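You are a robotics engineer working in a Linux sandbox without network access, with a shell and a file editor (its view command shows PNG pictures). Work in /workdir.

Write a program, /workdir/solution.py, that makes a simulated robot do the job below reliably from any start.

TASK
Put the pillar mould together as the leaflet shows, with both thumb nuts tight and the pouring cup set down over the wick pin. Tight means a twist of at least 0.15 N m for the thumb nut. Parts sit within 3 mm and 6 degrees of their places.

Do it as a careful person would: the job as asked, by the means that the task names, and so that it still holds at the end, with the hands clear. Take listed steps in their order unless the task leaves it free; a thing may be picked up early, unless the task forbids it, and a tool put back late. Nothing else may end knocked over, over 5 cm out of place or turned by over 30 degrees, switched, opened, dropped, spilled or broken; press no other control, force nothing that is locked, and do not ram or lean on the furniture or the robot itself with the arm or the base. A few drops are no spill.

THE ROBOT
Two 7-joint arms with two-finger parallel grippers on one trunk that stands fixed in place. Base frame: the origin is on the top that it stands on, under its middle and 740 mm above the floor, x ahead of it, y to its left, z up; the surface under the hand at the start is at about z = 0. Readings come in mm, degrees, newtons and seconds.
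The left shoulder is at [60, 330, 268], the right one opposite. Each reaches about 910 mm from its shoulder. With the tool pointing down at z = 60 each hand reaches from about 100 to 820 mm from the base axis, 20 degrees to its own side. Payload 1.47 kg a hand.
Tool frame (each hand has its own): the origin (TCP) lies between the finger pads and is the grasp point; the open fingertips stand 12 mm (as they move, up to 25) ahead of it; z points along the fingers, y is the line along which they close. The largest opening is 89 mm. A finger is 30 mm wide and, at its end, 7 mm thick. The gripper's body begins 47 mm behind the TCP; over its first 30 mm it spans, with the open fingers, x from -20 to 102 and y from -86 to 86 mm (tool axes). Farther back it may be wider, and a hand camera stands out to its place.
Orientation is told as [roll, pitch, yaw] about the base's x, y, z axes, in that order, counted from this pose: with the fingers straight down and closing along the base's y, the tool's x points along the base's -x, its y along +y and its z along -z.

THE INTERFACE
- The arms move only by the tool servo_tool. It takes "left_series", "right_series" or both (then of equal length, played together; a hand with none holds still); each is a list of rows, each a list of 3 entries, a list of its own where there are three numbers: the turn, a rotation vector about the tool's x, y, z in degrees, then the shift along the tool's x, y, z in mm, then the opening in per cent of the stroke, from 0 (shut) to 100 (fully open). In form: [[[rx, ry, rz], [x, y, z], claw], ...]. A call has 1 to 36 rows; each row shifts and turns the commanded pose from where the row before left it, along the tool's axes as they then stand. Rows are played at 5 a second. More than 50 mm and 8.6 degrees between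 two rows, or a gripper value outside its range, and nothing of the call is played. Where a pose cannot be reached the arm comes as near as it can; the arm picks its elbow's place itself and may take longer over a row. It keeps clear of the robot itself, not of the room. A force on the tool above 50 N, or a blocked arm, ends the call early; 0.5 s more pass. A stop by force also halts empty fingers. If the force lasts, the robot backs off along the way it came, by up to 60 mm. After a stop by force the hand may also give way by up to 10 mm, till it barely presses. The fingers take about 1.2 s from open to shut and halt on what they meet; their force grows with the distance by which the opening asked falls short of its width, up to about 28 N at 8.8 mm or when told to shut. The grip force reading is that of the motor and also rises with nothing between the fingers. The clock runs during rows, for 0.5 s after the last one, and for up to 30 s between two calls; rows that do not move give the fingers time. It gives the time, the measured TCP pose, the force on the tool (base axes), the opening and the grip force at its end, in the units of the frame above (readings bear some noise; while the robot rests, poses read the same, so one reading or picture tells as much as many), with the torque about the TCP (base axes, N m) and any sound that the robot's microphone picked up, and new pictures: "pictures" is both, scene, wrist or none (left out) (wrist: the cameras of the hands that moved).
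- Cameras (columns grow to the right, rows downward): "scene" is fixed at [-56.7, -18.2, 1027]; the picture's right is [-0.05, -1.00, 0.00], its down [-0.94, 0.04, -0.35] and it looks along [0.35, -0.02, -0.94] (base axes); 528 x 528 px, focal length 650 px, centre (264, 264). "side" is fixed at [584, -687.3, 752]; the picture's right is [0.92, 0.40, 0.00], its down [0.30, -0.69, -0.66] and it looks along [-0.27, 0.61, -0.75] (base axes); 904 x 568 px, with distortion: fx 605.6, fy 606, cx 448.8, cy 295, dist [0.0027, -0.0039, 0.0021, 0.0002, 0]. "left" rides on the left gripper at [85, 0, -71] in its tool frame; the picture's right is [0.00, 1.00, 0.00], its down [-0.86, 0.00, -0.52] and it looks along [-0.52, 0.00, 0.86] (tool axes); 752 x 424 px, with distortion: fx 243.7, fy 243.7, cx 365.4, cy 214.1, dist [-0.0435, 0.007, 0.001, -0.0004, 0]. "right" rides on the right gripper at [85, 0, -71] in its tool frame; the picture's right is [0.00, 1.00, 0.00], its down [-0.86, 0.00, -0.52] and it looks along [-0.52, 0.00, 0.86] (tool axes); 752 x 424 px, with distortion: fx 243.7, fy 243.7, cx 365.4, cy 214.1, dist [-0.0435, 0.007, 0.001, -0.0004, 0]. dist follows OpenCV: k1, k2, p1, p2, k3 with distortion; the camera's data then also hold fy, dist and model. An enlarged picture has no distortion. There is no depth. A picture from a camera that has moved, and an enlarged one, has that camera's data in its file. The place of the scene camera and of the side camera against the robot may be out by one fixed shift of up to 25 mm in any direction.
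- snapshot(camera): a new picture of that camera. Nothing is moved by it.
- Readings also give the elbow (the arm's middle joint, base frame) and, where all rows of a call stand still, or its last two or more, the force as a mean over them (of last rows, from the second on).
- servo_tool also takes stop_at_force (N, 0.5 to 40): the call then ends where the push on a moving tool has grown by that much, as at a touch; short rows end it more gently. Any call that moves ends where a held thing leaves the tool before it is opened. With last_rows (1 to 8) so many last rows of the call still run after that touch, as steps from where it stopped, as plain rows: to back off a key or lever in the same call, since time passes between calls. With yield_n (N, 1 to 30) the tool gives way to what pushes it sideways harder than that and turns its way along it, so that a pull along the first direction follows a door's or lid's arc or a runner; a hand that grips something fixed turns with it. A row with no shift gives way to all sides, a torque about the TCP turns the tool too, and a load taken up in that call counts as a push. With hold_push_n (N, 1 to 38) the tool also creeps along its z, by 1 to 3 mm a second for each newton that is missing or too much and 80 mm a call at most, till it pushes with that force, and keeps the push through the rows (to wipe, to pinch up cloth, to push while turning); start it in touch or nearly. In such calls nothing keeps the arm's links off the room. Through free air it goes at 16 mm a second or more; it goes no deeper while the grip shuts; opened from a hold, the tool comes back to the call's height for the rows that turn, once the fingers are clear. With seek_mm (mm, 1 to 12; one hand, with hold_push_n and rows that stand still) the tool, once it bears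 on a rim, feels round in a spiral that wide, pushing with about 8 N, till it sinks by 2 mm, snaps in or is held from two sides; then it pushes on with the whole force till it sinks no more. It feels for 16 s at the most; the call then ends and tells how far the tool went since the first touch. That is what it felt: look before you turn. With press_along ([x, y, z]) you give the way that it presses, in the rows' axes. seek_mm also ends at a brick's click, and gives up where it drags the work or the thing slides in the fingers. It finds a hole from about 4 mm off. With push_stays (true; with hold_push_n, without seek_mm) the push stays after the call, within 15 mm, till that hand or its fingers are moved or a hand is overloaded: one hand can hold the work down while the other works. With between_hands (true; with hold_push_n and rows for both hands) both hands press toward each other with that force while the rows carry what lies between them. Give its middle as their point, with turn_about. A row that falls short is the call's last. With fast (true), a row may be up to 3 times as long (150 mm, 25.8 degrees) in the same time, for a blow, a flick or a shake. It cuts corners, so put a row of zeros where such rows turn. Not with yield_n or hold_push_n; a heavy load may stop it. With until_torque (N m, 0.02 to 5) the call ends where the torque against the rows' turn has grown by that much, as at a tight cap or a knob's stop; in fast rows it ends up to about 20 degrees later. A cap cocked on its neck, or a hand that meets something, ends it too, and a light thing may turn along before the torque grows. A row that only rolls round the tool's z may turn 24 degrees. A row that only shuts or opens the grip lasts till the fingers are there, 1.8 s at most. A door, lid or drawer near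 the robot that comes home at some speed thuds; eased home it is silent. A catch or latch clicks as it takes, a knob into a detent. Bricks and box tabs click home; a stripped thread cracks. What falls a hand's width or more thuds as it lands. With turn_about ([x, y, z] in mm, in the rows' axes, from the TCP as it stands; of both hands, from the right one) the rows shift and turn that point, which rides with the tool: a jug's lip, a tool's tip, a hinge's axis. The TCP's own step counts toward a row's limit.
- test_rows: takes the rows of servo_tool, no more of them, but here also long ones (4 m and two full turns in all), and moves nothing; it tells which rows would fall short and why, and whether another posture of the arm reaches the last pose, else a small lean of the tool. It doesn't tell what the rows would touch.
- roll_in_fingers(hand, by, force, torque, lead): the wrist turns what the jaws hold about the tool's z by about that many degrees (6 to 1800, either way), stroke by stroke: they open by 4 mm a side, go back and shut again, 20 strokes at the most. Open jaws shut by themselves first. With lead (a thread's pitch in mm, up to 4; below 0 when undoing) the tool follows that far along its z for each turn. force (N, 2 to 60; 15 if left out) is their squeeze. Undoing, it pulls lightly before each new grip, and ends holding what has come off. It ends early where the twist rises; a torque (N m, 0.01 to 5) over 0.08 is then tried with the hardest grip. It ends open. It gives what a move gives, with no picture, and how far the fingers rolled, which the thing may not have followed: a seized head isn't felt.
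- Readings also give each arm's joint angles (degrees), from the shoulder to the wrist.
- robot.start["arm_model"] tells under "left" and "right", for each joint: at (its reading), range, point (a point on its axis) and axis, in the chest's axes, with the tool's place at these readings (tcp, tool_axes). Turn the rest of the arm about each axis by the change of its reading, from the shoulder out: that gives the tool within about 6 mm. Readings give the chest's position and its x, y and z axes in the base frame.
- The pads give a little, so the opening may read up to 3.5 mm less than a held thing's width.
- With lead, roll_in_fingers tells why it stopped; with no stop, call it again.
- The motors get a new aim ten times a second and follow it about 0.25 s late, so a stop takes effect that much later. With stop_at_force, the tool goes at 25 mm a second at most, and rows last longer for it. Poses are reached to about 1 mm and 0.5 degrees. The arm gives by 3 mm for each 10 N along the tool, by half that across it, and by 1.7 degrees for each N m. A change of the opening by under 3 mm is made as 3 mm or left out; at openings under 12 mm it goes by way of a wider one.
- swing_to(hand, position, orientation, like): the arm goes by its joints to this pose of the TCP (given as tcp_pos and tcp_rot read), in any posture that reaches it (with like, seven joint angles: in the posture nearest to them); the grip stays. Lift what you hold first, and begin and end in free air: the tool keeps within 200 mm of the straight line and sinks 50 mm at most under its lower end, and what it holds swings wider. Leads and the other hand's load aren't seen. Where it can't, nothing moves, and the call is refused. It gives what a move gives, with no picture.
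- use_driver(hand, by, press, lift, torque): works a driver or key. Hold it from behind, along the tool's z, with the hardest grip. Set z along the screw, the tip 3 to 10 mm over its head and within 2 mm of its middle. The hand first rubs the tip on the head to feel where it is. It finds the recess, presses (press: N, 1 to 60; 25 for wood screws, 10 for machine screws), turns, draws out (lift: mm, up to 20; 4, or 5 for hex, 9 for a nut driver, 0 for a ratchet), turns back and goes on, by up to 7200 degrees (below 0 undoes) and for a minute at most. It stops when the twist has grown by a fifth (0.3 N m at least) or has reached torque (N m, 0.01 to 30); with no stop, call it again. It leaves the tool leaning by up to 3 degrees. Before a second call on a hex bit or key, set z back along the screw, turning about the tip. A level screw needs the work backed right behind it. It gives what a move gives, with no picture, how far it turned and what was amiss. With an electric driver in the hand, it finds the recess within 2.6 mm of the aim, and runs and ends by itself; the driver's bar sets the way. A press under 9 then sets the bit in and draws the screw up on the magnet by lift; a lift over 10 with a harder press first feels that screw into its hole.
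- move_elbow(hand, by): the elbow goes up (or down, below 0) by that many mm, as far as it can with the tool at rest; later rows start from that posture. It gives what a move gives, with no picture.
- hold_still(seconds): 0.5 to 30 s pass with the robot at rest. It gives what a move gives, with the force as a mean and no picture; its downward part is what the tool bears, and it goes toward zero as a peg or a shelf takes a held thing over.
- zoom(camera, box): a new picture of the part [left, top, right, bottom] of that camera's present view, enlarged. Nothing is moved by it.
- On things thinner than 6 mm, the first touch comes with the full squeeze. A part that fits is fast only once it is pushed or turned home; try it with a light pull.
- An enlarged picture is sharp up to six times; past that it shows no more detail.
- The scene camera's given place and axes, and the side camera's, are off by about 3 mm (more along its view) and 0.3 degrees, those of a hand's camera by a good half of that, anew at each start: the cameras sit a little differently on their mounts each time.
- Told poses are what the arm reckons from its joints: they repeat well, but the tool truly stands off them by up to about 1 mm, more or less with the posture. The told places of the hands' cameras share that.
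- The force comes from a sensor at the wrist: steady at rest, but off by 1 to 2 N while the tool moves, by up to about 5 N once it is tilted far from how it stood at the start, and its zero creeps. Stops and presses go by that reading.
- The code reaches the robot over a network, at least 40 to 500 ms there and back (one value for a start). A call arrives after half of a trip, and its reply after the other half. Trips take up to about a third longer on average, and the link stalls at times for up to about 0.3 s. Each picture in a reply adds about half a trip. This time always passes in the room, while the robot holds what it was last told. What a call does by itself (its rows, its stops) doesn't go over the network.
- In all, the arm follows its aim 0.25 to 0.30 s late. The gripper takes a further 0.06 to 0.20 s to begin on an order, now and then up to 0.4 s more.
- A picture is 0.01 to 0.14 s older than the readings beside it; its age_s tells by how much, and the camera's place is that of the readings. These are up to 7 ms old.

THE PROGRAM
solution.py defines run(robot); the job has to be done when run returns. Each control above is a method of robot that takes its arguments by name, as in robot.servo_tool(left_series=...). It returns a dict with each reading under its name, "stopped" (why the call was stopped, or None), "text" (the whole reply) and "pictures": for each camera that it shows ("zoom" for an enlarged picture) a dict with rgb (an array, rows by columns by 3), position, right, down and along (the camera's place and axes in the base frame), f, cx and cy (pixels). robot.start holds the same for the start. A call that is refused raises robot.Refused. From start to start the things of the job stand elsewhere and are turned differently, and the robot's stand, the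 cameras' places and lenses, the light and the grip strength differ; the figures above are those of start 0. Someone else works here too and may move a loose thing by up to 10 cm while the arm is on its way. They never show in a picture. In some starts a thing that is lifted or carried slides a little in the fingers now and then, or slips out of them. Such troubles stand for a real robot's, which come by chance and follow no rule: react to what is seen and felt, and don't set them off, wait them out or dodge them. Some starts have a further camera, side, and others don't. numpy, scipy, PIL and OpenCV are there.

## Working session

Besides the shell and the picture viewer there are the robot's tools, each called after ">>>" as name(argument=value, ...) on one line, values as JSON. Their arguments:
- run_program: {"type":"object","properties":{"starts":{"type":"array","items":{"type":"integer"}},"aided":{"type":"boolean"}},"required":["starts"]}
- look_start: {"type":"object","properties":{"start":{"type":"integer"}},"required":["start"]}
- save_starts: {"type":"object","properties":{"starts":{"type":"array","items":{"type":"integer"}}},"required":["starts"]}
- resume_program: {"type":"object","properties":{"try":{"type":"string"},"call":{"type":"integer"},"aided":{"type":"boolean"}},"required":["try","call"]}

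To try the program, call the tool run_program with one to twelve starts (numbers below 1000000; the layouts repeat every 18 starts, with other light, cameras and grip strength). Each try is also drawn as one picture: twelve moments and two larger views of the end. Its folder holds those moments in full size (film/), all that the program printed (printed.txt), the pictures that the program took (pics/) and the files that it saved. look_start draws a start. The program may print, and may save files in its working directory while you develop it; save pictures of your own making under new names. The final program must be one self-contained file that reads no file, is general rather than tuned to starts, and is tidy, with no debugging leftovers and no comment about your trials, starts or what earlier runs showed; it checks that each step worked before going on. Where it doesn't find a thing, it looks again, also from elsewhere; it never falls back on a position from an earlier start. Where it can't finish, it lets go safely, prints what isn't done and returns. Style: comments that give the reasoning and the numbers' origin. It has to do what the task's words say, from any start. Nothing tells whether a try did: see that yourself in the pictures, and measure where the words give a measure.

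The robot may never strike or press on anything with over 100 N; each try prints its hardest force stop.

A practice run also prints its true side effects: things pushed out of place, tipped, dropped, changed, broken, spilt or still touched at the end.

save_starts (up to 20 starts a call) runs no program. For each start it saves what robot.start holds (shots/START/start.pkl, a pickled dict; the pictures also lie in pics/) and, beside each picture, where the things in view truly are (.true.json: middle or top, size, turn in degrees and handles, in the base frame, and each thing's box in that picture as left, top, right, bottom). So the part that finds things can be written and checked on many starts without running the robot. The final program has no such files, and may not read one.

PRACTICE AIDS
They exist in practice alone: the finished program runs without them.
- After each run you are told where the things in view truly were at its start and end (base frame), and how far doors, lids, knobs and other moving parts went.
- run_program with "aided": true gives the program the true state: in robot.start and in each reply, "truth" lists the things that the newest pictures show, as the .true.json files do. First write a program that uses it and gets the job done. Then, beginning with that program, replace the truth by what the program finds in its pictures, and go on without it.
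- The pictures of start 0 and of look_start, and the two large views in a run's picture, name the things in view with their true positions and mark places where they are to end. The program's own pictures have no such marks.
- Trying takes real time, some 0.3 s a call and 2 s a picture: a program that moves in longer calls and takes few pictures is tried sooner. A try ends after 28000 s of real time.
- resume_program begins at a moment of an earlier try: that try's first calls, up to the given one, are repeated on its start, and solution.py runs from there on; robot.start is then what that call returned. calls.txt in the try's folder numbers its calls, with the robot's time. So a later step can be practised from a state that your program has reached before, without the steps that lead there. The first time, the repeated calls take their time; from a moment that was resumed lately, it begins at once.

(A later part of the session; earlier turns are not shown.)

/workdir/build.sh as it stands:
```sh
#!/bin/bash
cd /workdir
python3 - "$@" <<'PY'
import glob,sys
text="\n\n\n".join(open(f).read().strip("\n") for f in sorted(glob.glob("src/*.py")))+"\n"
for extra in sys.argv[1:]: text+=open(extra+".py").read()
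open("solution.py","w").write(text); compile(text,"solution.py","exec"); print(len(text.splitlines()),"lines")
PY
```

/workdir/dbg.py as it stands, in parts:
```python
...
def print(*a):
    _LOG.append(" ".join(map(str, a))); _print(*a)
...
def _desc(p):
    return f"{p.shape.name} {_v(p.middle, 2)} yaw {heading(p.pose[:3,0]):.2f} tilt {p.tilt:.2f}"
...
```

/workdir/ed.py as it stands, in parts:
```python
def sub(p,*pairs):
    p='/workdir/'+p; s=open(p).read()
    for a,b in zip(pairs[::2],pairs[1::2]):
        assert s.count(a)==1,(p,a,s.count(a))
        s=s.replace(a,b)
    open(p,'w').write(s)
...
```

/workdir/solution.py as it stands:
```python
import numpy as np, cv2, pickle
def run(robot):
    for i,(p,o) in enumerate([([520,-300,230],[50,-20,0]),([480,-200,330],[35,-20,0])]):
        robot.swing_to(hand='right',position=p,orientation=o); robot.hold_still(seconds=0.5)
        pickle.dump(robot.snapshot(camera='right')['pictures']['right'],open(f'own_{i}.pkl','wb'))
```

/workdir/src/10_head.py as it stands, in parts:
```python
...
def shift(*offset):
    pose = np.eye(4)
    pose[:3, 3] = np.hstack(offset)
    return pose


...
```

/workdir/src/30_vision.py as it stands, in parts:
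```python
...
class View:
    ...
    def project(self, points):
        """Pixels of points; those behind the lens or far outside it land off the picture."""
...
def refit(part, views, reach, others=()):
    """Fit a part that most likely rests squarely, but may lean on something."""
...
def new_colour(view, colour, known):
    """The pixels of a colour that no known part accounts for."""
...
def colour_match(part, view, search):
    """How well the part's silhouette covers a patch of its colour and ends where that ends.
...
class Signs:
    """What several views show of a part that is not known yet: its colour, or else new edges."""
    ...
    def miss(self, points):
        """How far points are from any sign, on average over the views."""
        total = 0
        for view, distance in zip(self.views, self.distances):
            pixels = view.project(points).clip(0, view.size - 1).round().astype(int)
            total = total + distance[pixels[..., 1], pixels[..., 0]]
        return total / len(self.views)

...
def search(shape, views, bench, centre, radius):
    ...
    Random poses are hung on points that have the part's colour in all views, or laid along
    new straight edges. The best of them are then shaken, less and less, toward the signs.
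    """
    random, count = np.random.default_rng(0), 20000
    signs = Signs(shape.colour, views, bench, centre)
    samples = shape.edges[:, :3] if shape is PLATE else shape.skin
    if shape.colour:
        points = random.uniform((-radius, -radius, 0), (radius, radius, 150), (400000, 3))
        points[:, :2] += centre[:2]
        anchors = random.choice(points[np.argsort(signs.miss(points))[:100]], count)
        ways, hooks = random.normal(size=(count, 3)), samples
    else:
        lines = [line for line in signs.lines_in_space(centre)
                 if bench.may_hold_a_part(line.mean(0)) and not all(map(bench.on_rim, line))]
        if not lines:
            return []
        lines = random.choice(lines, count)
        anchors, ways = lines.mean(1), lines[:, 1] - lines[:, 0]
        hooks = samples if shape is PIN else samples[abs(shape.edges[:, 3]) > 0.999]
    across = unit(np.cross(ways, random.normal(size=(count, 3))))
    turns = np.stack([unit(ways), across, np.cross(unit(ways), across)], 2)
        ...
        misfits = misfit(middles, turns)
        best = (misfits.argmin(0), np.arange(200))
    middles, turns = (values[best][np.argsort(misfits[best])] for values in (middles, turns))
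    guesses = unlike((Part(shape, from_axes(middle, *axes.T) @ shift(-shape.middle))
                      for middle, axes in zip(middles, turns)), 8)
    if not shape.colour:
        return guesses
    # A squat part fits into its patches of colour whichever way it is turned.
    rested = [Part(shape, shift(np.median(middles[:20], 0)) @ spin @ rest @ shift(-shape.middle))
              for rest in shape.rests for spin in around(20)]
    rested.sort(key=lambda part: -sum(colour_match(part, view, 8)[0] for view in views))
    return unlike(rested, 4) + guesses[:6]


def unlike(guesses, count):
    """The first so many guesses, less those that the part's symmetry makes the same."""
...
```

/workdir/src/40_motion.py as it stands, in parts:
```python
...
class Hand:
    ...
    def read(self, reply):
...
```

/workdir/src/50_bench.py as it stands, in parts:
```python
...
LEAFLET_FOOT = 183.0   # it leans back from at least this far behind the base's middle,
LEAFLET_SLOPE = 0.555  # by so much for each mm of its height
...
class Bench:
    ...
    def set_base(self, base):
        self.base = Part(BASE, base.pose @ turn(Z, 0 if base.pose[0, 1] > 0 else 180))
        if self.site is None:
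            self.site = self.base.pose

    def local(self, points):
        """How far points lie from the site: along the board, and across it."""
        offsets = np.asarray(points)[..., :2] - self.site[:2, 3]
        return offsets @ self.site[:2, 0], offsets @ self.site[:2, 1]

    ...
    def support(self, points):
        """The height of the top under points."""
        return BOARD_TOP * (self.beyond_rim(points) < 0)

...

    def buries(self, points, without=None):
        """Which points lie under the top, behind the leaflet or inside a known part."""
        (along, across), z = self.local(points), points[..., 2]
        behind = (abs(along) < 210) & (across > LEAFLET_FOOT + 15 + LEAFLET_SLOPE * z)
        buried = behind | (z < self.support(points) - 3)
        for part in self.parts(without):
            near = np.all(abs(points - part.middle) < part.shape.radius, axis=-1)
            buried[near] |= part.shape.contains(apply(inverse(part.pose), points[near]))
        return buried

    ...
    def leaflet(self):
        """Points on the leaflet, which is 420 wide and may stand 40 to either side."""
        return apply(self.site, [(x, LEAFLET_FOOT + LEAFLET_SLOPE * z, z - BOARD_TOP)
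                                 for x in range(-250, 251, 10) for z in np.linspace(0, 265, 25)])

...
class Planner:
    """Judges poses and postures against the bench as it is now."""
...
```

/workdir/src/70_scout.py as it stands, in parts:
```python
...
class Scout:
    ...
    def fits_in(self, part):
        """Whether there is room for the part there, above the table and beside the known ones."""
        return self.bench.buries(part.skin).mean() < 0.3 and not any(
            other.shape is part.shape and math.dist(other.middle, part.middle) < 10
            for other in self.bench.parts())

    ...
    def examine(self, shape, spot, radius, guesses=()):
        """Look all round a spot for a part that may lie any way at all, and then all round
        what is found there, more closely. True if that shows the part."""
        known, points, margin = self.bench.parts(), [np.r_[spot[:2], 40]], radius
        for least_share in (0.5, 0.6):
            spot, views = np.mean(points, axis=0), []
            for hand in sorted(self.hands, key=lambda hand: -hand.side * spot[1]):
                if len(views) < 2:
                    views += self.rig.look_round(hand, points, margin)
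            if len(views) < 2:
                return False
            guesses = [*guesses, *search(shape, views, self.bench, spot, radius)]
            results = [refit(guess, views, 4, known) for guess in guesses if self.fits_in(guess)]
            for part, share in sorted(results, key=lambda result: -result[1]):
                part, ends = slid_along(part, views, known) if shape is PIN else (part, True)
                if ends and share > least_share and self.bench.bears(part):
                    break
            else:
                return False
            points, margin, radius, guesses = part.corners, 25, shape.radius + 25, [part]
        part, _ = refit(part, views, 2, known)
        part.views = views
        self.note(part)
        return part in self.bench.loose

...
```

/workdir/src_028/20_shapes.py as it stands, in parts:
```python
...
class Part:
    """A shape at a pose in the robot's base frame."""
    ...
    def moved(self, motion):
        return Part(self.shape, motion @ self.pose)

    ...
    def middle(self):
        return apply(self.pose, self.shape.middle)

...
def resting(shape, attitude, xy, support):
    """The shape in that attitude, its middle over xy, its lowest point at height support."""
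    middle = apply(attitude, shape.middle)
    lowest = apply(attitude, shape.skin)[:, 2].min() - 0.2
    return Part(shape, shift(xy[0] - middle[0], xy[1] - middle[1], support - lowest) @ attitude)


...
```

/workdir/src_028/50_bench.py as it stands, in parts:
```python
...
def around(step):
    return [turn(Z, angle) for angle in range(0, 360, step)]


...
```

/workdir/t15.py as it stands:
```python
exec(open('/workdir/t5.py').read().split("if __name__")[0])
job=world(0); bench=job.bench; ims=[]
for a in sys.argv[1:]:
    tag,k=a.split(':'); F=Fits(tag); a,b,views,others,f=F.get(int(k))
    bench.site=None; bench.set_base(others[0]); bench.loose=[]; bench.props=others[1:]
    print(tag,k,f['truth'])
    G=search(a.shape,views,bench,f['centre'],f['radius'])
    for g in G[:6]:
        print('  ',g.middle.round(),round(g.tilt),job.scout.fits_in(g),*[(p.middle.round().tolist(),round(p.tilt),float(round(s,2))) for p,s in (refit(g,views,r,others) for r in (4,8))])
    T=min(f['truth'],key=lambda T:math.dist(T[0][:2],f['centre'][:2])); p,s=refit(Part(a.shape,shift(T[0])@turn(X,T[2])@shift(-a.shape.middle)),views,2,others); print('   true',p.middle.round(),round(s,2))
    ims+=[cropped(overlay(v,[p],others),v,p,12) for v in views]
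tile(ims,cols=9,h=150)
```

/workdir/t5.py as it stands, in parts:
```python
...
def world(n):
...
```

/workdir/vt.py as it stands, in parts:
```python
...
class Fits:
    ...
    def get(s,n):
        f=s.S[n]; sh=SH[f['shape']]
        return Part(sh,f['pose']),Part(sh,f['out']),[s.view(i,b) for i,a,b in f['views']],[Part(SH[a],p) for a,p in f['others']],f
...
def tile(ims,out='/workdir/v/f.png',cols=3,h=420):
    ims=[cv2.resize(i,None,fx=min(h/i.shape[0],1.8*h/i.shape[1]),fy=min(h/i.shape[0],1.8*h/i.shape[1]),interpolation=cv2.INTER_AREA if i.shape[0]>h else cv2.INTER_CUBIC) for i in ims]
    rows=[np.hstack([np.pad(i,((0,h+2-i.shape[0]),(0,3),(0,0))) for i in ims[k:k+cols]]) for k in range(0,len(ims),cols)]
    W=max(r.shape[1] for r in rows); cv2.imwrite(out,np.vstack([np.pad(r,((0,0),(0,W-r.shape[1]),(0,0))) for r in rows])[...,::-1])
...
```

```bash
cd /workdir && cat src/80_job.py; cat t14.py; cat dbg.py; cat drop.py
```

```text
# ----------------------------------------------------------------------------------------
# The job
# ----------------------------------------------------------------------------------------

TIGHT = 0.21  # N m: the task's 0.15 with room for the sensor's error; much more makes the pads slip
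MOST_SETBACKS = 16  # at any one task
MOST_HUNTS = 3  # searches of the whole bench that find nothing
RUN_UP = 20.0  # the fingers go this far along their own length to a part, and from it
# Where a part does not go in, it is tried at these offsets: along the line of sight, in
# which the pictures are least sure, and across it. Each chamfer takes up about 1.5 mm.
POKES = [(0, 0), (1.5, 0), (-1.5, 0), (0, 1.5), (0, -1.5), (3.2, 0), (-3.2, 0), (0, 3), (0, -3)]


class Job:
    def __init__(self, robot):
        self.robot, self.rig = robot, Rig(robot)
        self.scout, self.bench, self.hands = Scout(self.rig), self.rig.bench, self.rig.hands
        self.calibrated = self.checked = False
        self.unsure = False  # whether things may have moved since they were last looked over
        self.tight = set()  # of steps

    def tasks(self):
        """What is left to do, in the leaflet's order: (words, action, its arguments)."""
        tasks = [] if self.calibrated else [("find the parts", self.get_bearings)]
        for step in STEPS:
            if step not in self.bench.fitted:
                tasks.append((f"fit the {step.name}", self.fit_part, step))
            if step.shape is NUT and step not in self.tight:
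                tasks.append((f"tighten the {step.name}", self.tighten, step))
        return tasks + ([] if self.checked else [("check the wick pin", self.check_pin)])

    def run(self):
        try:
            self.work()
            print("The mould is put together, both nuts are tight and the cup is on.")
        except GiveUp as reason:
            print(f"Giving up: {reason}. Not done: {', '.join(task[0] for task in self.tasks())}.")
        self.withdraw()

    def work(self):
        setbacks, mending = collections.Counter(), False
        while self.tasks():
            words, action, *arguments = self.tasks()[0]
            try:
                if mending:
                    self.recover()
                    mending = False
                else:
                    action(*arguments)
            except (Setback, self.robot.Refused) as setback:
                print(f"Setback while trying to {words}: {setback}.")
                mending = True
                self.unsure |= (not isinstance(setback, OutOfReach)
                                or any(hand.load for hand in self.hands))
                setbacks[words] += 1
                if setbacks[words] > MOST_SETBACKS:
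                    raise GiveUp("too many setbacks") from None

    # -- tasks ----------------------------------------------------------------------------

    def get_bearings(self):
        self.scout.find_base()
        for hand in self.hands[::-1]:
            self.scout.calibrate(hand)
        self.bench.site, self.calibrated = self.bench.base.pose, True
        self.scout.survey()

    def fit_part(self, step):
        lean = np.zeros(3)  # of the wick pin's top, over which the cup has to go
        if step.shape is CUP:
            lean[:2] = self.scout.sight_pin()[0].axis[:2] * PIN_LENGTH
        hand, seat = self.fetch(step)
        try:
            self.insert(hand, step, seat, lean)
        except Setback:
            # A part that slips out right over its place may well land on it.
            hand.rest(1.5)
            if hand.load or math.dist(place(hand.pose)[:2], place(self.bench.base.pose)[:2]) > 70:
                raise
        self.release(hand)
        if not self.scout.inspect(step, seat):
            raise Setback(f"the {step.name} is not on its seat")

    def tighten(self, step):
        """Run the nut down its stud till it takes the torque, and check that it is down."""
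        bench, seat = self.bench, shift(0, 0, -THREAD_LENGTH) @ step.seats[0]
        down, planner = Part(NUT, bench.base.pose @ seat), Planner(bench, without=step)
        hand, grasp = min(itertools.product(self.hands, grasps_from_above(NUT)), key=lambda way:
                          planner.cost(way[0], down, way[1])
                          + math.dist(place(way[0].pose), down.middle) / 100)
        self.rig.park(hand.other)
        self.rig.swing_over(hand, down.pose @ grasp.pose)
        hand.set_opening(grasp.width + 12)
        height = bench.fitted[step][2, 3] - seat[2, 3]
        for _ in range(8):  # a call makes about two and a half turns
            self.scout.sight_base(hand)  # the strokes may walk the mould over the board
            lowest = place(bench.base.pose @ seat @ grasp.pose)
            if height < THREAD_LENGTH - 2:  # well on its thread: lean toward where the mould stood
                back = place(bench.site @ seat @ grasp.pose) - lowest
                lowest += unit(back) * np.clip(np.linalg.norm(back) - 0.7, 0, 1)
            # The fingers follow the thread down, but have to stay clear of the plate.
            tool = pointing_down(lowest + max(height, 2) * Z, heading(-hand.aim[:3, 0]))
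            hand.move(at_height(tool, hand.aim[2, 3]))
            if not hand.feel(tool, 6):
                raise Setback(f"the fingers touched something beside the {step.name}")
            tight = hand.roll(1800, TIGHT)
            height = hand.pose[2, 3] - lowest[2]
            if tight:
                break
        self.rig.rise(hand)
        if not (self.scout.inspect(step, seat) and tight
                and bench.fitted[step][2, 3] < seat[2, 3] + 2):
            raise Setback(f"the {step.name} has not come down tight on the plate")
        if step.name.startswith("second"):  # it has drawn the plate down: try the first again
            self.tight.clear()
        self.tight.add(step)

    def check_pin(self):
        """The cup slides on the wick pin, and must not have drawn it up."""
        if not self.scout.pin_is_down():
            self.bench.fitted.pop(STEPS[0])
            raise GiveUp("the wick pin has been drawn out of its hole")
        self.checked = True

    # -- fetching -------------------------------------------------------------------------

    def free_seats(self, step):
        taken = [apply(pose, step.shape.middle) for done, pose in self.bench.fitted.items()
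                 if done.shape is step.shape]
        return [seat for seat in step.seats
                if all(math.dist(apply(seat, step.shape.middle), spot) > 10 for spot in taken)]

    def plan(self, step, parts):
        """The best (cost, hand, grasp, seat, part) for the step; no hand if there is none."""
        def fitting(part, seats):
            return *Planner(self.bench, part).fitting(self.hands, part, seats), part

        seats = self.free_seats(step)
        if step.shape is HALF and len(parts) == len(seats) == 2:
            # The wrists turn less than a full turn, so it matters which half goes on which side.
            pairs = [[fitting(part, [seat]) for part, seat in zip(parts, order)]
                     for order in (seats, seats[::-1])]
            plans = min(pairs, key=lambda pair: sum(min(plan[0], 50) for plan in pair))
        else:
            plans = [fitting(part, seats) for part in parts]
        return min(plans, key=lambda plan: plan[0])

    def fetch(self, step):
        """Take a part for the step, standing it up first if need be. Returns hand and seat."""
        for _ in range(6):
            parts = [part for part in self.bench.loose if part.shape is step.shape]
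            if not parts:
                trouble = Setback if self.scout.vain_hunts < MOST_HUNTS else GiveUp
                raise trouble(f"the {step.name} is not to be found")
            # One that has fallen on the mould would be in the other's way.
            parts = [part for part in parts if self.bench.on_mould(part)] or parts
            _, hand, grasp, seat, part = self.plan(step, parts)
            if hand is None and step.shape is PIN and part.tilt > 70:  # its ends are alike
                part.turn_over()
                _, hand, grasp, seat, part = self.plan(step, parts)
            if hand is None:
                self.stage(parts)
            elif self.pick(hand, part, grasp):
                return hand, seat
        raise Setback(f"the {step.name} does not come to lie so that it can be fitted")

    def stage(self, parts):
        for part in sorted(parts, key=lambda part: part.tilt):
            plan = Planner(self.bench, part).staging(self.hands, part)
            if plan:
                hand, grasp, goal = plan
                if self.pick(hand, part, grasp):
                    self.set_down(hand, goal.pose, settled(goal))
                return
        for part in parts:
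            if not part.views:
                return self.scout.doubt(part, part)
            plan = Planner(self.bench, part).shoving(self.hands, part)
            if plan:
                return self.shove(part, *plan)
        for hand in self.hands:  # what failed before deserves another chance now
            hand.shunned.clear()
        raise Setback(f"no hand gets at the {parts[0].shape.name}")

    def shove(self, part, hand, push, way):
        """Slide a part that no grasp gets at into the open, and see how it has come to lie."""
        tool = part.pose @ push.pose
        self.rig.park(hand.other)
        self.rig.swing_over(hand, tool)
        hand.set_opening(0)
        hand.shunned.append(tool)  # should it fail, another push is tried
        if hand.feel(tool, 3):
            hand.feel(shift(way) @ tool, 5)  # more would drag the mould along
            part.pose = shift(place(hand.pose) - place(tool) - 5 * unit(way)) @ part.pose
            hand.feel(shift(-4 * unit(way)) @ hand.aim, 5)
        self.rig.rise(hand)
        hand.set_opening(STROKE)
        self.scout.doubt(part, part)

    def pick(self, hand, part, grasp):
        """Look at the part closely and take it; False if it lies so that the grasp won't do."""
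        def tool(back=0.0):
            pose = part.pose @ grasp.pose
            if angle_between(pose[:3, 2], -Z) < 2.5:  # no more than the error of the pictures
                pose = about(place(pose), least_turn(pose[:3, 2], -Z)) @ pose
            return pose @ shift(0, 0, -back)

        def poised():
            """Above the part's top, from where the fingers come down and then go straight in."""
            gap = lowest_point(tool(RUN_UP)) - part.skin[:, 2].max()
            return shift(0, 0, max(0, 12 - gap)) @ tool(RUN_UP)

        def will_do():
            return (alike(tool(), planned, 15, 12)
                    and Planner(self.bench, part).room(tool(), grasp.width) > 0.5)

        name, planned = part.shape.name, tool()
        self.rig.park(hand.other)
        views = [self.rig.look_across(hand, part, tool())]
        if not (self.scout.confirm(part, views, 8) and will_do()):
            return False
        self.rig.swing_over(hand, tool())
        hand.set_opening(grasp.width + PLAY)
        if not hand.feel(poised(), 4, step=10):
            hand.shunned.append(tool())
            raise Setback(f"something is in the way above the {name}")
        views.append(hand.look_at(part.corners, 10))
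        if not (self.scout.confirm(part, views, 4) and will_do()):
            return False
        hand.move(poised())
        if hand.feel(tool(RUN_UP), 4):
            hand.feel(tool(), 4)
        if math.dist(place(hand.pose), place(tool())) > 3:
            hand.shunned.append(tool())
            raise Setback(f"the fingers touched something beside the {name}")
        if part.shape is PIN and part.tilt > 25 and not grasp.tip[:2].any():
            # The fingertips have to bear on what the pin lies on, or they ride over it.
            hand.feel(shift(0, 0, -5) @ hand.aim, 3)
            hand.play([shift(0, 0, -1.2) @ hand.aim])
        hand.set_opening(0)
        # A rubber half gives by 4 mm.
        if not max(grasp.width - 5.5, 1.5) < hand.width < grasp.width + 1.3:
            hand.set_opening(grasp.width + PLAY)
            raise Setback(f"the fingers did not close on the {name}")
        hand.load = Load(part, grasp, hand.pose, hand.width)
        self.bench.loose.remove(part)
        if not hand.feel(shift(0, 0, 30) @ hand.aim, 15):
            raise Setback(f"the {name} does not come free")
        return True

    # -- placing --------------------------------------------------------------------------

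    def insert(self, hand, step, seat, lean):
        bench = self.bench

        def tool(height, aside=0.0):
            return bench.base.pose @ seat @ shift(0, aside, height) @ inverse(hand.load.pose)

        def sight():
            self.scout.sight_load(hand)
            if hand.faces(place(bench.base.pose) + BASE_TOP * Z):  # a leaning hand may not
                self.scout.sight_base(hand)

        def lower(goal):
            """Straight over the goal first, then down to it."""
            hand.move(at_height(goal, max(goal[2, 3], hand.aim[2, 3])))
            if not hand.feel(goal, 4):
                raise Setback(f"the {step.name} touched something above its place")

        # A half comes down a little outward, clear of its mate.
        aside, hover = 3.0 * (step.shape is HALF), step.entry + 9
        self.rig.swing_over(hand, tool(0, aside))
        sight()
        if step.shape is PIN:
            # How far the pin stands out of the fingers is felt on the floor beside its hole.
            lower(tool(hover + 20, 9))
            if hand.feel(tool(step.entry - 25, 9), 2):
                raise Setback("the wick pin does not reach the floor of the pocket")
            felt = at_height(hand.load.at(hand.pose).pose, BOARD_TOP + POCKET_FLOOR)
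            hand.load.pose = inverse(hand.pose) @ felt
            hand.move(tool(hover, 9))
        lower(tool(hover, aside))
        ahead = unit((place(hand.pose @ hand.load.pose) - apply(hand.pose, CAMERA)) * (1, 1, 0))
        # A nut that hangs on its stud by friction drops to the thread once it is let go.
        gates = [(step.entry, 0, step.entry - 2.5 if step.shape is NUT else 1.5, np.eye(4))]
        if step.shape is CUP:
            # Over the pin's top first. From then on it stays on the pin, or it would draw it out.
            gates = [(step.entry, step.entry - 10, 1.5, shift(lean)), (7, 0, 1.5, np.eye(4))]
        for entry, end, tolerance, lead in gates:
            for along, across in POKES:
                sight()
                offset = lead @ shift(along * ahead + across * np.cross(Z, ahead))
                bias = hand.home_in(offset @ tool(entry + 1.5), place(hand.load.pose), step.push)
                if bias is not None:
                    hand.feel(bias @ offset @ tool(end - 3), step.push, step=2.5)
                if hand.pose[2, 3] < tool(end + tolerance)[2, 3]:
                    break
                hand.move(at_height(hand.aim, tool(entry + 7.5)[2, 3]))
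            else:
                if entry == step.entry:
                    raise Setback(f"the {step.name} does not go home")

    def set_down(self, hand, pose, result):
        """Lower the load toward that pose till it touches, and let go."""
        tool = pose @ inverse(hand.load.pose)
        self.rig.swing_over(hand, tool)
        hand.feel(shift(0, 0, -6) @ tool, 3)
        self.bench.loose.append(result)
        self.release(hand)

    def release(self, hand):
        if hand.load:
            width, hand.load = hand.load.grasp.width, None
            hand.set_opening(width + PLAY)
            hand.feel(hand.aim @ shift(0, 0, -RUN_UP - 10), 8, step=10)
        self.rig.rise(hand)

    # -- setbacks -------------------------------------------------------------------------

    def empty_hands(self):
        """Put back what a hand still holds, and bring both up to the travelling height."""
        for hand in self.hands:
            if hand.load:
                origin = Part(hand.load.shape, hand.load.origin)
                self.set_down(hand, origin.pose, origin)
            self.rig.rise(hand)

    def recover(self):
        """Look everything over: a part may have landed on its seat, or knocked another one off."""
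        self.empty_hands()
        if self.calibrated and self.unsure:
            scout, fitted = self.scout, self.bench.fitted
            scout.find_base()
            scout.survey()
            done = [step for step in STEPS if step in fitted]
            # While the next part is astray, it may lie on the fitted ones and hide them.
            if all(map(self.account_for, [step for step in STEPS if step not in fitted][:1])):
                for step in done:
                    if step.shape is done[-1].shape and not step.shape.is_round:
                        scout.inspect(step, fitted[step])
        self.unsure = False

    def account_for(self, step):
        """If the step's part is missing, look for it on its seat and then all over."""
        scout = self.scout
        for seat in self.free_seats(step)[:1 + (step.shape is HALF)]:
            if scout.missing(step.shape):
                scout.inspect(step, seat)
        if scout.missing(step.shape) and scout.vain_hunts < MOST_HUNTS:
            scout.hunt(step.shape)
        return not scout.missing(step.shape)

    def withdraw(self):
        """Leave with the hands empty and clear, whatever has happened."""
        for action in (self.empty_hands, self.empty_hands,
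                       *(functools.partial(self.rig.park, hand) for hand in self.hands)):
            try:
                action()
            except (Setback, self.robot.Refused) as setback:
                print(f"Setback while withdrawing: {setback}.")


def run(robot):
    Job(robot).run()
"""replay SEARCH records: python3 t14.py shapename runs..."""
from t5 import *
import os
name=sys.argv[1]; job=world(0); ok=tot=ph=neg=0
for r in sys.argv[2:]:
  for d in sorted(glob.glob(f'runs/{int(r):03d}_start*')):
    if not os.path.exists(d+'/fits.pkl'): continue
    tag=f"{r}_{d.split('start')[1]}"; F=Fits(tag); seen=[]; n=0
    for k,f in F.S.items():
        if f['who']!='search' or name not in f['shape'] or not f.get('truth') or n>=3: continue
        a,b,views,others,f=F.get(k); n+=1
        bench=job.bench; bench.site=None; bench.set_base(others[0]); bench.fitted={}; bench.loose=[]; bench.props=others[1:]
        sc=job.scout; sh=a.shape; t=time.process_time()
        G=search(sh,views,bench,f['centre'],f['radius'])
        res=sorted([refit(g,views,int(os.environ.get('R',4)),others) for g in G if sc.fits_in(g)],key=lambda r:-r[1]); got=None
        for p,s in res:
            p,ends=slid_along(p,views,others) if sh is PIN else (p,True)
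            if ends and s>0.5 and bench.bears(p): got=(p,s); break
        dt=min(math.dist(T[0][:2],f['centre'][:2]) for T in f['truth'])
        right=got and min(math.dist(T[0],got[0].middle) for T in f['truth'])<(5 if sh.colour else 12)
        if dt<f['radius']: tot+=1; ok+=bool(right)
        else: neg+=1
        ph+=bool(got and not right)
        if (dt<f['radius'] and not right) or (got and not right): print(tag,k,f"dist {dt:.0f} r{f['radius']:.0f}",f['truth'],'->',got and (got[0].middle.round(),round(got[0].tilt),round(got[1],2)),flush=True)
print(f'found {ok}/{tot}, phantoms {ph} of {tot+neg}')


# ======== development hooks (not part of the final program) ========
import time as _time, pickle as _pickle, traceback as _tb, sys as _sys
from PIL import Image as _Image
np.set_printoptions(precision=2, suppress=True, linewidth=200)
_N = {"call": 0, "fit": 0}
_SAVE = []
_TRUTH = {}
_LOG = []
_print = print
def print(*a):
    _LOG.append(" ".join(map(str, a))); _print(*a)
def _log(*a): _LOG.append(" ".join(map(str, a)))
def _v(a, n=1): return "(" + ",".join(f"{x:.{n}f}" for x in a) + ")"
def _desc(p):
    return f"{p.shape.name} {_v(p.middle, 2)} yaw {heading(p.pose[:3,0]):.2f} tilt {p.tilt:.2f}"
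def _who():
    f = _sys._getframe(2); names = []
    while f and len(names) < 2:
        if not f.f_code.co_name.startswith(("_", "<", "play", "run", "refit")): names.append(f.f_code.co_name)
        f = f.f_back
    return "<".join(names)
class _Spy:
    def __init__(s, robot): s.r = robot; s.start = robot.start; s.Refused = robot.Refused
    def __getattr__(s, name):
        def call(**kw):
            try: r = getattr(s.r, name)(**kw)
            except s.Refused as e:
                _log(f"   REFUSED {name} {_who()} {_v(kw.get('position', ()),0)} {_v(kw.get('orientation', ()),0)} {_v(kw.get('like', ()),0)} {e}"); raise
            _N["call"] += 1
            if name in ("zoom", "snapshot"):
                for t in r.get("truth") or []: _TRUTH[t["name"]] = [u for u in r["truth"] if u["name"] == t["name"]]
                return r
            if name == "test_rows":
                _log(f"#{_N['call']} test_rows {r['text'][:300]}"); return r
            for n in ("left", "right"):
                if kw.get("hand") == n or n + "_series" in kw:
                    opt = {k: v for k, v in kw.items() if k not in ("hand", "like", "position", "orientation") and "series" not in k}
                    extra = [l for l in r["text"].split("\n") if not l.startswith(("left_", "right_", "t:", "chest", "left joints", "right joints", "stopped"))]
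                    _log(f"#{_N['call']} t{r['t']:.0f} {_who()} {n[0].upper()} {_v(r[n+'_tcp_pos'])} {_v(r[n+'_tcp_rot'])} F{_v(r[n+'_ft_force'])} Tz{r[n+'_torque'][2]} w{r[n+'_width']}"
                          + (f" q{[round(v) for v in r[n+'_joint angles']]}" if name == "swing_to" else "") + "".join(f" {k[:4]}={v}" for k, v in opt.items())
                          + ((" TOUCH" if "as much as was asked" in r["stopped"] else f" STOP {r['stopped'].split('):')[-1][:60]}") if r["stopped"] else "") + (f" {extra}" if extra else ""))
            return r
        return call
_fit = fit
def fit(part, views, spread, reach, others=(), frame=None, calibrate=None):
    fix0 = [v.camera.fix.copy() for v in views]
    out, share = _fit(part, views, spread, reach, others, frame, calibrate)
    who = _who()
    if "pose_by_colour" not in who:
        _N["fit"] += 1
        d = inverse(frame if frame is not None else shift(part.middle))
        m = d @ out.pose @ inverse(part.pose) @ inverse(d)
        _log(f"   fit{_N['fit']} {who} {_desc(out)} share {share:.2f} moved {_v(place(m))} {_v(rotation_vector(m))}"
              + (f" fix {place(calibrate.fix)} {rotation_vector(calibrate.fix)}" if calibrate else ""))
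        _SAVE.append(dict(n=_N["fit"], who=who, shape=part.shape.name, pose=part.pose, out=out.pose, share=share, spread=spread, reach=reach, frame=frame,
                          others=[(o.shape.name, o.pose) for o in others], views=[(v._id, f, v.camera.fix.copy()) for v, f in zip(views, fix0)]))
    return out, share
_pbc = pose_by_colour
def pose_by_colour(shape, views, xy, support, others=()):
    out, score = _pbc(shape, views, xy, support, others)
    _N["fit"] += 1
    _log(f"   fit{_N['fit']} by_colour {np.array(xy)} {_desc(out)} score {score:.2f}")
    _SAVE.append(dict(n=_N["fit"], who="colour", shape=shape.name, pose=out.pose, out=out.pose, share=score, xy=xy,
                      others=[(o.shape.name, o.pose) for o in others], views=[(v._id, v.camera.fix.copy(), v.camera.fix.copy()) for v in views]))
    return out, score
_search = search
def search(shape, views, bench, centre, radius):
    t = _time.process_time(); out = _search(shape, views, bench, centre, radius); known = bench.parts()
    _N["fit"] += 1
    truth = [(u["centre"], u["yaw"], u["tilt"]) for u in _TRUTH.get(shape.name, [])]
    _log(f"   fit{_N['fit']} SEARCH {shape.name} at {_v(centre,0)} r{radius:.0f} {len(views)} views {len(out)} guesses cpu {_time.process_time()-t:.1f} truth {truth}")
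    first = out[0].pose if out else shift(centre)
    _SAVE.append(dict(n=_N["fit"], who="search", shape=shape.name, pose=first, out=first, share=0, centre=centre, radius=radius, truth=truth,
                      others=[(o.shape.name, o.pose) for o in known], views=[(v._id, v.camera.fix.copy(), v.camera.fix.copy()) for v in views]))
    return out
_note = Scout.note
def _note2(self, part):
    n = len(self.bench.loose); _note(self, part)
    _log(f"   {'NOTED' if len(self.bench.loose) > n else 'not noted'} {_who()} {_desc(part)} truth {[(u['centre'], u['yaw'], u['tilt']) for u in _TRUTH.get(part.shape.name, [])]}")
Scout.note = _note2
_staging = Planner.staging
def _staging2(self, hands, part):
    t = _time.process_time(); plan = _staging(self, hands, part)
    _log(f"   STAGING {_desc(part)} -> " + (f"{plan[0].name} w{plan[1].width} c{plan[1].cost:.1f} {_desc(plan[2])}" if plan else "none") + f" cpu {_time.process_time()-t:.0f}")
    _N["fit"] += 1
    _SAVE.append(dict(n=_N["fit"], who="staging", shape=part.shape.name, pose=part.pose, out=part.pose, views=[], others=[(o.shape.name, o.pose) for o in self.bench.parts(without=part)]))
    return plan
Planner.staging = _staging2
_VIEWS = []
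_vinit = View.__init__
def _view_init(self, picture, camera, tool=None, width=None, gain=None):
    _vinit(self, picture, camera, tool, width, gain)
    self._id = len(_VIEWS)
    pic = dict(picture); pic["rgb"] = cv2.imencode(".png", np.ascontiguousarray(picture["rgb"]))[1]
    _VIEWS.append((pic, camera.name, tool, width, self.gain, _N["call"]))
View.__init__ = _view_init
_run = run
def run(robot):
    t = _time.process_time()
    try:
        _run(_Spy(robot))
    except Exception:
        _log(_tb.format_exc()); print("CRASH", _tb.format_exc().strip().split("\n")[-1])
    print("cpu", round(_time.process_time() - t), "pictures", len(_VIEWS), "calls", _N["call"])
    open("log.txt", "w").write("\n".join(_LOG) + "\n")
    _pickle.dump((_VIEWS, _SAVE), open("fits.pkl", "wb"))


# ======== practice only: let parts fall, to exercise the recovery ========
DROPS = {"clamp collar":1,"top plate":1,"pouring cup":1}
_RNG = []
def _fall(job, hand, way):
    rng = _RNG[0]
    tilt = turn(X, rng.uniform(-1, 1) * {"top plate": 40, "clamp collar": 30}.get(hand.load.shape.name, 15)) @ turn(Y, rng.uniform(-12, 12))
    goal = shift(0, 0, 12) @ hand.aim @ tilt
    if hand.pose[2, 2] > -0.9: goal = hand.aim
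    try: hand.move(goal)
    except OutOfReach: pass
    poses = straight(hand.aim, shift(way) @ hand.aim, 30, 7); poses = poses + [poses[-1]] * 6
    key, rows = list(hand.series(poses).items())[0]
    for row in rows[max(0, len(rows) - 8):-4]: row[2] = min(100, (hand.load.grasp.width + 25) / 0.889)
    print(f"DROP {hand.load.shape.name} at {place(poses[-1]).round()}")
    hand.aim = poses[-1]
    hand.read(hand.robot.servo_tool(**{key: rows}))
    hand.rest(1.5)
_insert = Job.insert
def _insert2(self, hand, step, seat, lean):
    if not _RNG: _RNG.append(np.random.default_rng(int(self.robot.start["pictures"]["left"]["rgb"].sum())))
    rng = _RNG[0]; name = step.shape.name
    if rng.random() < DROPS.get(name, 0):
        DROPS[name] = max(0, DROPS[name] - 1) if DROPS[name] >= 1 else 0
        if rng.random() < OVER_MOULD:
            self.rig.swing_over(hand, self.bench.base.pose @ seat @ inverse(hand.load.pose))
            _fall(self, hand, np.r_[rng.uniform(-25, 25, 2), 0])
        else:
            self.rig.rise(hand)
            _fall(self, hand, (self.bench.base.middle - place(hand.aim)) * (1, 1, 0) * rng.uniform(0, 0.5))
    return _insert(self, hand, step, seat, lean)
Job.insert = _insert2
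OVER_MOULD = 0.6
STOP_AFTER = 99
_tasks = Job.tasks
Job.tasks = lambda self: [] if len(self.bench.fitted) >= STOP_AFTER else _tasks(self)
```

```bash
cd /workdir && cat ed.py && cat > e.py <<'EOF'
from ed import *
sub('src/50_bench.py',
'''    def buries(self, points, without=None):
        """Which points lie under the top, behind the leaflet or inside a known part."""
        (along, across), z = self.local(points), points[..., 2]
        behind = (abs(along) < 210) & (across > LEAFLET_FOOT + 15 + LEAFLET_SLOPE * z)
        buried = behind | (z < self.support(points) - 3)
''',
'''    def before_leaflet(self, points):
        """How far points lie in front of the leaflet."""
        along, across = self.local(points)
        return np.maximum(abs(along) - 225, LEAFLET_FOOT + LEAFLET_SLOPE * points[..., 2] - across)

    def buries(self, points, without=None):
        """Which points lie under the top, behind the leaflet or inside a known part."""
        buried = (self.before_leaflet(points) < -15) | (points[..., 2] < self.support(points) - 3)
''')
sub('src/30_vision.py',
'''        points[:, :2] += centre[:2]
''',
'''        points[:, :2] += centre[:2]
        points = points[bench.before_leaflet(points) > 8]  # it bears pictures of the parts
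        if len(points) < 100:
            return []
''',
'''    rested = [Part(shape, shift(np.median(middles[:20], 0)) @ spin @ rest @ shift(-shape.middle))
              for rest in shape.rests for spin in around(20)]
    rested.sort(key=lambda part: -sum(colour_match(part, view, 8)[0] for view in views))
    return unlike(rested, 4) + guesses[:6]
''',
'''    middle, rested = np.median(middles[:20], 0), []
    for rest in shape.rests:
        spun = [resting(shape, spin @ rest, middle, bench.support(middle)) for spin in around(20)]
        height = middle[2] - spun[0].middle[2]
        spun = [part.moved(shift(0, 0, height * (height > 8))) for part in spun]
        rested.append(max(spun, key=lambda part: sum(colour_match(part, view, 8)[0]
                                                     for view in views)))
    return rested + guesses[:6]
''')
sub('src/70_scout.py','''            results = [refit(guess, views, 4, known) for guess in guesses if self.fits_in(guess)]
''','''            results = [refit(guess, views, 8 if shape.colour else 4, known)
                       for guess in guesses if self.fits_in(guess)]
''')
EOF
python3 e.py && ./build.sh && cat t5.py | head -30 && (R=8 python3 t14.py nut 21 22 23 25 26 27 28 29 > o1.txt 2>&1 & R=4 python3 t14.py nut 21 22 23 25 26 27 28 29 > o2.txt 2>&1; wait; cat o1.txt o2.txt)
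```

```text
def sub(p,*pairs):
    p='/workdir/'+p; s=open(p).read()
    for a,b in zip(pairs[::2],pairs[1::2]):
        assert s.count(a)==1,(p,a,s.count(a))
        s=s.replace(a,b)
    open(p,'w').write(s)
def between(p,a,b,new):
    """replace from the start of a up to (not including) b"""
    p='/workdir/'+p; s=open(p).read()
    assert s.count(a)==1,(p,a,s.count(a))
    i=s.index(a); j=len(s) if b is None else s.index(b,i+1)
    open(p,'w').write(s[:i]+new+s[j:])
2532 lines
from vt import *
class Fake:
    def __init__(s,n): s.start=dev.start(n)
def world(n):
    job=Job(Fake(n)); b=job.bench; T=dev.truth(n)
    for t in T:
        if t['name']=='mould base': b.set_base(Part(BASE,shift(*t['centre'][:2],9)@turn(Z,t['yaw']))); b.props=[Part(STAND,b.site@shift(-150,50,0))]
    seen=[]
    for t in T:
        sh=SH.get(t['name'])
        if sh is None or sh is BASE: continue
        p=resting(sh,turn(Z,t['yaw']+(180 if sh is HALF and 0 else 0))@turn(X,t['tilt']),t['centre'],t['foot_top_z'][0] if t['tilt']!=55 else 0)
        b.loose.append(p)
    return job
def gdesc(h,tool): return f"{h.name[0]} at {place(tool).round()} lean {angle_between(tool[:3,2],-Z):.0f} x{heading(tool[:3,0]):.0f}"
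if __name__=='__main__':
  for n in map(int,sys.argv[1:]):
    job=world(n); b=job.bench; print('start',n,place(b.base.pose))
    for step in STEPS:
        t=time.process_time()
        for k in range(4):
            parts=[p for p in b.loose if p.shape is step.shape]
            c,h,g,seat,p=job.plan(step,parts)
            if h: break
            p=min(parts,key=lambda p:p.tilt); plan=Planner(b,p).staging(job.hands,p)
            if not plan: print('   NO STAGING',desc(p)); break
            h2,g2,goal=plan; pose=goal.pose
            print(f"   stage {desc(p)}: w{g2.width} c{g2.cost:.1f} {gdesc(h2,p.pose@g2.pose)} -> {gdesc(h2,pose@g2.pose)} tilt {Part(p.shape,pose).tilt:.0f} cpu {time.process_time()-t:.1f}")
            p.pose=settled(goal).pose
        if not h: print('   FAIL',step.name); b.loose.remove(p); b.fitted[step]=job.free_seats(step)[0]; continue
23_26 227 dist 7 r125 [([434.0, 56.0, 16.0], -138.0, 0), ([-570.0, 647.0, -733.0], -16.0, 180)] -> None
found 18/19, phantoms 0 of 22
23_26 227 dist 7 r125 [([434.0, 56.0, 16.0], -138.0, 0), ([-570.0, 647.0, -733.0], -16.0, 180)] -> None
found 18/19, phantoms 0 of 22
```

```bash
cd /workdir && cat > e.py <<'EOF'
from ed import *
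sub('src/70_scout.py','''            results = [refit(guess, views, 8 if shape.colour else 4, known)
                       for guess in guesses if self.fits_in(guess)]
''','''            results = [refit(guess, views, 4, known) for guess in guesses if self.fits_in(guess)]
''')
EOF
python3 e.py && ./build.sh && ( (for s in cup half; do R=4 python3 t14.py $s 21 22 23 25 26 27 28 29; done) > o1.txt 2>&1 & (R=4 python3 t14.py collar 21 22 23 25 26 27 28 29;  python3 t15.py 23_26:227) > o2.txt 2>&1; wait; cat o1.txt o2.txt; python3 vt.py 23_26 227)
```

```text
2531 lines
found 2/2, phantoms 0 of 5
found 4/4, phantoms 0 of 4
found 8/8, phantoms 0 of 8
23_26 227 [([434.0, 56.0, 16.0], -138.0, 0), ([-570.0, 647.0, -733.0], -16.0, 180)]
   [533.  28.  70.] 0 True ([534.0, 27.0, 68.0], 0, 0.42) ([539.0, 31.0, 70.0], 0, 0.46)
   [533.  28.  70.] 45 True ([536.0, 29.0, 71.0], 44, 0.36) ([537.0, 31.0, 68.0], 41, 0.45)
   [533.  28.  70.] 90 True ([536.0, 28.0, 70.0], 90, 0.43) ([535.0, 28.0, 71.0], 90, 0.44)
   [533.  28.  70.] 135 True ([536.0, 28.0, 70.0], 149, 0.55) ([528.0, 28.0, 79.0], 142, 0.56)
   [533.  28.  70.] 180 True ([534.0, 28.0, 70.0], 180, 0.47) ([539.0, 30.0, 72.0], 180, 0.51)
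   [534.  28.  68.] 69 True ([535.0, 30.0, 66.0], 70, 0.47) ([533.0, 32.0, 69.0], 77, 0.57)
   true [435.  56.  16.] 0.82
```

View /workdir/v/f.png

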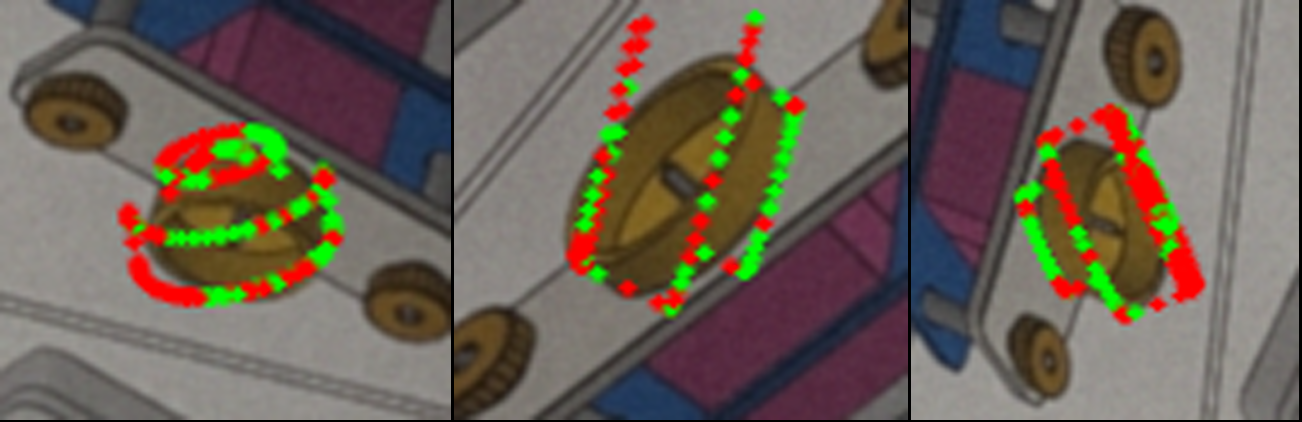

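```bash
cd /workdir && cat t15.py; ./L 23_26 "fit227" 200; grep -n "set_base\|sight_base" runs/023_start26/log.txt | tail -2
```

```text
exec(open('/workdir/t5.py').read().split("if __name__")[0])
job=world(0); bench=job.bench; ims=[]
for a in sys.argv[1:]:
    tag,k=a.split(':'); F=Fits(tag); a,b,views,others,f=F.get(int(k))
    bench.site=None; bench.set_base(others[0]); bench.loose=[]; bench.props=others[1:]
    print(tag,k,f['truth'])
    G=search(a.shape,views,bench,f['centre'],f['radius'])
    for g in G[:6]:
        print('  ',g.middle.round(),round(g.tilt),job.scout.fits_in(g),*[(p.middle.round().tolist(),round(p.tilt),float(round(s,2))) for p,s in (refit(g,views,r,others) for r in (4,8))])
    T=min(f['truth'],key=lambda T:math.dist(T[0][:2],f['centre'][:2])); p,s=refit(Part(a.shape,shift(T[0])@turn(X,T[2])@shift(-a.shape.middle)),views,2,others); print('   true',p.middle.round(),round(s,2))
    ims+=[cropped(overlay(v,[p],others),v,p,12) for v in views]
tile(ims,cols=9,h=150)
   fit227 SEARCH thumb nut at (438,61,40) r125 3 views 8 guesses cpu 0.9 truth [([434.0, 56.0, 16.0], -138.0, 0), ([-570.0, 647.0, -733.0], -16.0, 180)]
2437:   fit1484 sight_base<inspect mould base (313.56,28.93,69.50) yaw -89.95 tilt 0.00 share 0.98 moved (0.7,-1.3,0.0) (0.0,-0.0,-0.0)
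2543:   fit1562 sight_base<inspect mould base (313.92,29.23,69.50) yaw -89.93 tilt 0.00 share 0.97 moved (1.2,-0.7,0.0) (0.0,-0.0,0.0)
```

```bash
cd /workdir && cat > e.py <<'EOF'
from ed import *
sub('src/30_vision.py','''        points = points[bench.before_leaflet(points) > 8]  # it bears pictures of the parts
''','''        # The leaflet bears pictures of the parts; only low down can a real one be near it.
        points = points[bench.before_leaflet(points) > 5 + points[:, 2] / 4]
''')
EOF
python3 e.py && ./build.sh && ( (for s in cup half collar; do R=4 python3 t14.py $s 21 22 23 25 26 27 28 29; done) > o1.txt 2>&1 & (R=4 python3 t14.py nut 21 22 23 25 26 27 28 29) > o2.txt 2>&1; wait; cat o1.txt o2.txt); cat D
```

```text
2532 lines
found 2/2, phantoms 0 of 5
found 4/4, phantoms 0 of 4
found 8/8, phantoms 0 of 8
23_26 227 dist 7 r125 [([434.0, 56.0, 16.0], -138.0, 0), ([-570.0, 647.0, -733.0], -16.0, 180)] -> None
found 18/19, phantoms 0 of 22
#!/bin/bash
# D '{"top plate":1}' over_mould stop_after : build with forced drops
cd /workdir; sed -i "s/^DROPS = .*/DROPS = $1/; s/^OVER_MOULD = .*/OVER_MOULD = ${2:-0.5}/; s/^STOP_AFTER = .*/STOP_AFTER = ${3:-99}/" drop.py; ./build.sh dbg drop
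```

```bash
cd /workdir && python3 t15.py 23_26:227; cat > t18.py <<'EOF'
exec(open('/workdir/t5.py').read().split("if __name__")[0])
job=world(0); bench=job.bench
F=Fits('23_26'); a,b,views,others,f=F.get(227)
bench.site=None; bench.set_base(others[0]); bench.loose=[]; bench.props=others[1:]
print([(o.shape.name,o.middle.round()) for o in others]); print(bench.site.round(2))
s=Signs('yellow',views,bench,f['centre'])
for p in ([434,56,16],[533,28,70]): print(p,s.miss(np.array(p,float)),bench.before_leaflet(np.array(p,float)))
ims=[]
for v in views:
    im=v.rgb.clip(0,255).astype(np.uint8).copy(); m=new_colour(v,'yellow',others); im[m>0]=(0,255,0)
    cv2.circle(im,tuple(int(x) for x in v.project(np.array([434,56,16.]))),20,(255,0,0),1); ims.append(im)
tile(ims,cols=2,h=350)
EOF
python3 t18.py
```

```text
23_26 227 [([434.0, 56.0, 16.0], -138.0, 0), ([-570.0, 647.0, -733.0], -16.0, 180)]
   [516. -97.  51.] 0 True ([512.0, -99.0, 50.0], 0, 0.6) ([514.0, -103.0, 51.0], 0, 0.59)
   [516. -97.  51.] 45 True ([514.0, -97.0, 53.0], 49, 0.6) ([524.0, -109.0, 43.0], 40, 0.65)
   [516. -97.  51.] 90 True ([513.0, -96.0, 53.0], 90, 0.6) ([513.0, -96.0, 53.0], 90, 0.61)
   [516. -97.  51.] 135 True ([518.0, -99.0, 52.0], 114, 0.54) ([515.0, -99.0, 48.0], 108, 0.59)
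   [516. -97.  51.] 180 True ([512.0, -99.0, 50.0], 180, 0.6) ([512.0, -99.0, 49.0], 158, 0.66)
   [515. -95.  52.] 74 True ([515.0, -94.0, 50.0], 90, 0.6) ([515.0, -94.0, 50.0], 90, 0.6)
   true [435.  56.  16.] 0.82
[('mould base', array([314.,  30.,  69.])), ('pin stand', array([363., 181.,  21.])), ('wooden bar', array([ 248., -148.,   13.])), ('wooden bar', array([ 248., -232.,   13.])), ('wooden bar', array([ 353., -148.,   13.])), ('wooden bar', array([ 353., -232.,   13.])), ('pouring cup', array([289., 286.,  24.])), ('thumb nut', array([436.,  57.,  17.])), ('wick pin', array([314.,  30.,  74.])), ('mould half', array([325.,  30.,  67.])), ('mould half', array([302.,  30.,  67.])), ('clamp collar', array([314.,  30.,  71.])), ('top plate', array([314.,  30., 111.]))]
[[  0.     1.    -0.   313.72]
 [ -1.     0.     0.    29.61]
 [  0.     0.     1.     9.  ]
 [  0.     0.     0.     1.  ]]
[434, 56, 16] 5.0 71.562527734942
[533, 28, 70] 0.199147831528528 2.5732535577886892
```

View /workdir/v/f.png

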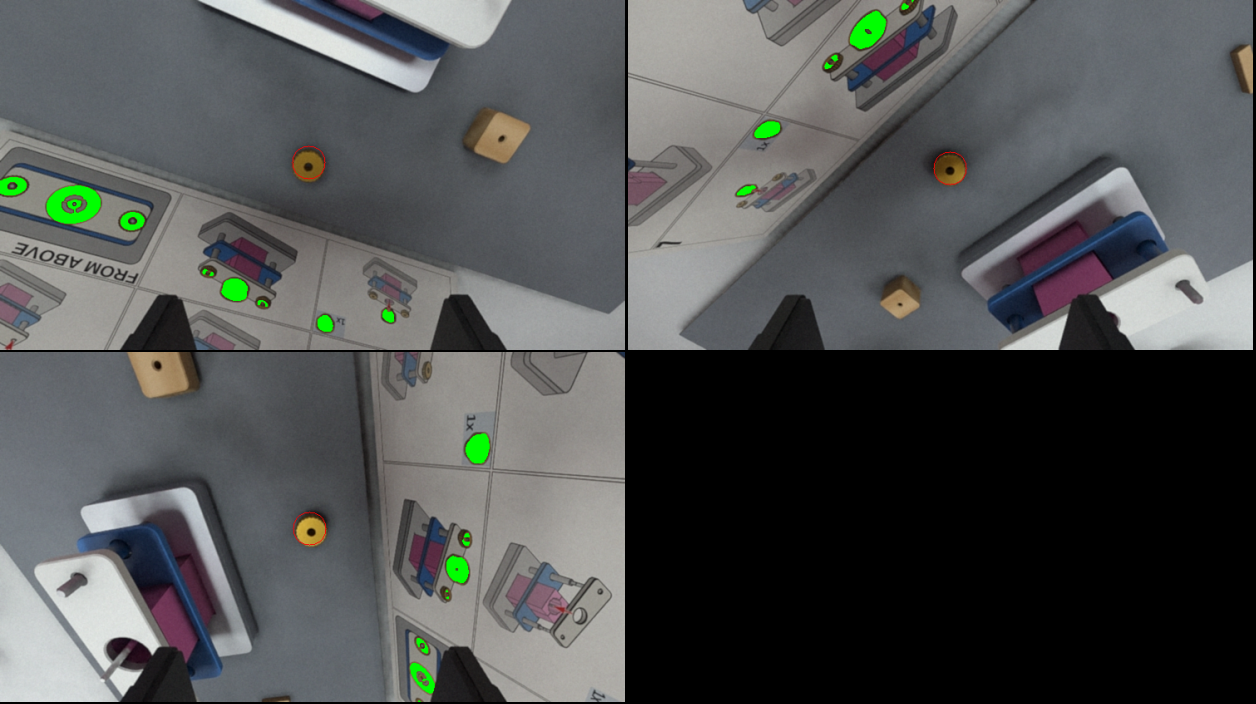

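```bash
cd /workdir && cat > shv.py <<'EOF'


# ======== practice only: make the first fetch of each kind go by way of a shove ========
_FORCE = {"mould half", "thumb nut", "pouring cup", "top plate"}
_fitting = Planner.fitting
Planner.fitting = lambda self, hands, part, seats: (math.inf, None, None, None) if part.shape.name in _FORCE else _fitting(self, hands, part, seats)
_staging3 = Planner.staging
Planner.staging = lambda self, hands, part: None if part.shape.name in _FORCE else _staging3(self, hands, part)
_shove = Job.shove
def _shove2(self, part, hand, push, way):
    _FORCE.discard(part.shape.name); print("SHOVE", _desc(part), way.round())
    _shove(self, part, hand, push, way)
Job.shove = _shove2
EOF
./build.sh dbg shv
```

```text
2653 lines
```

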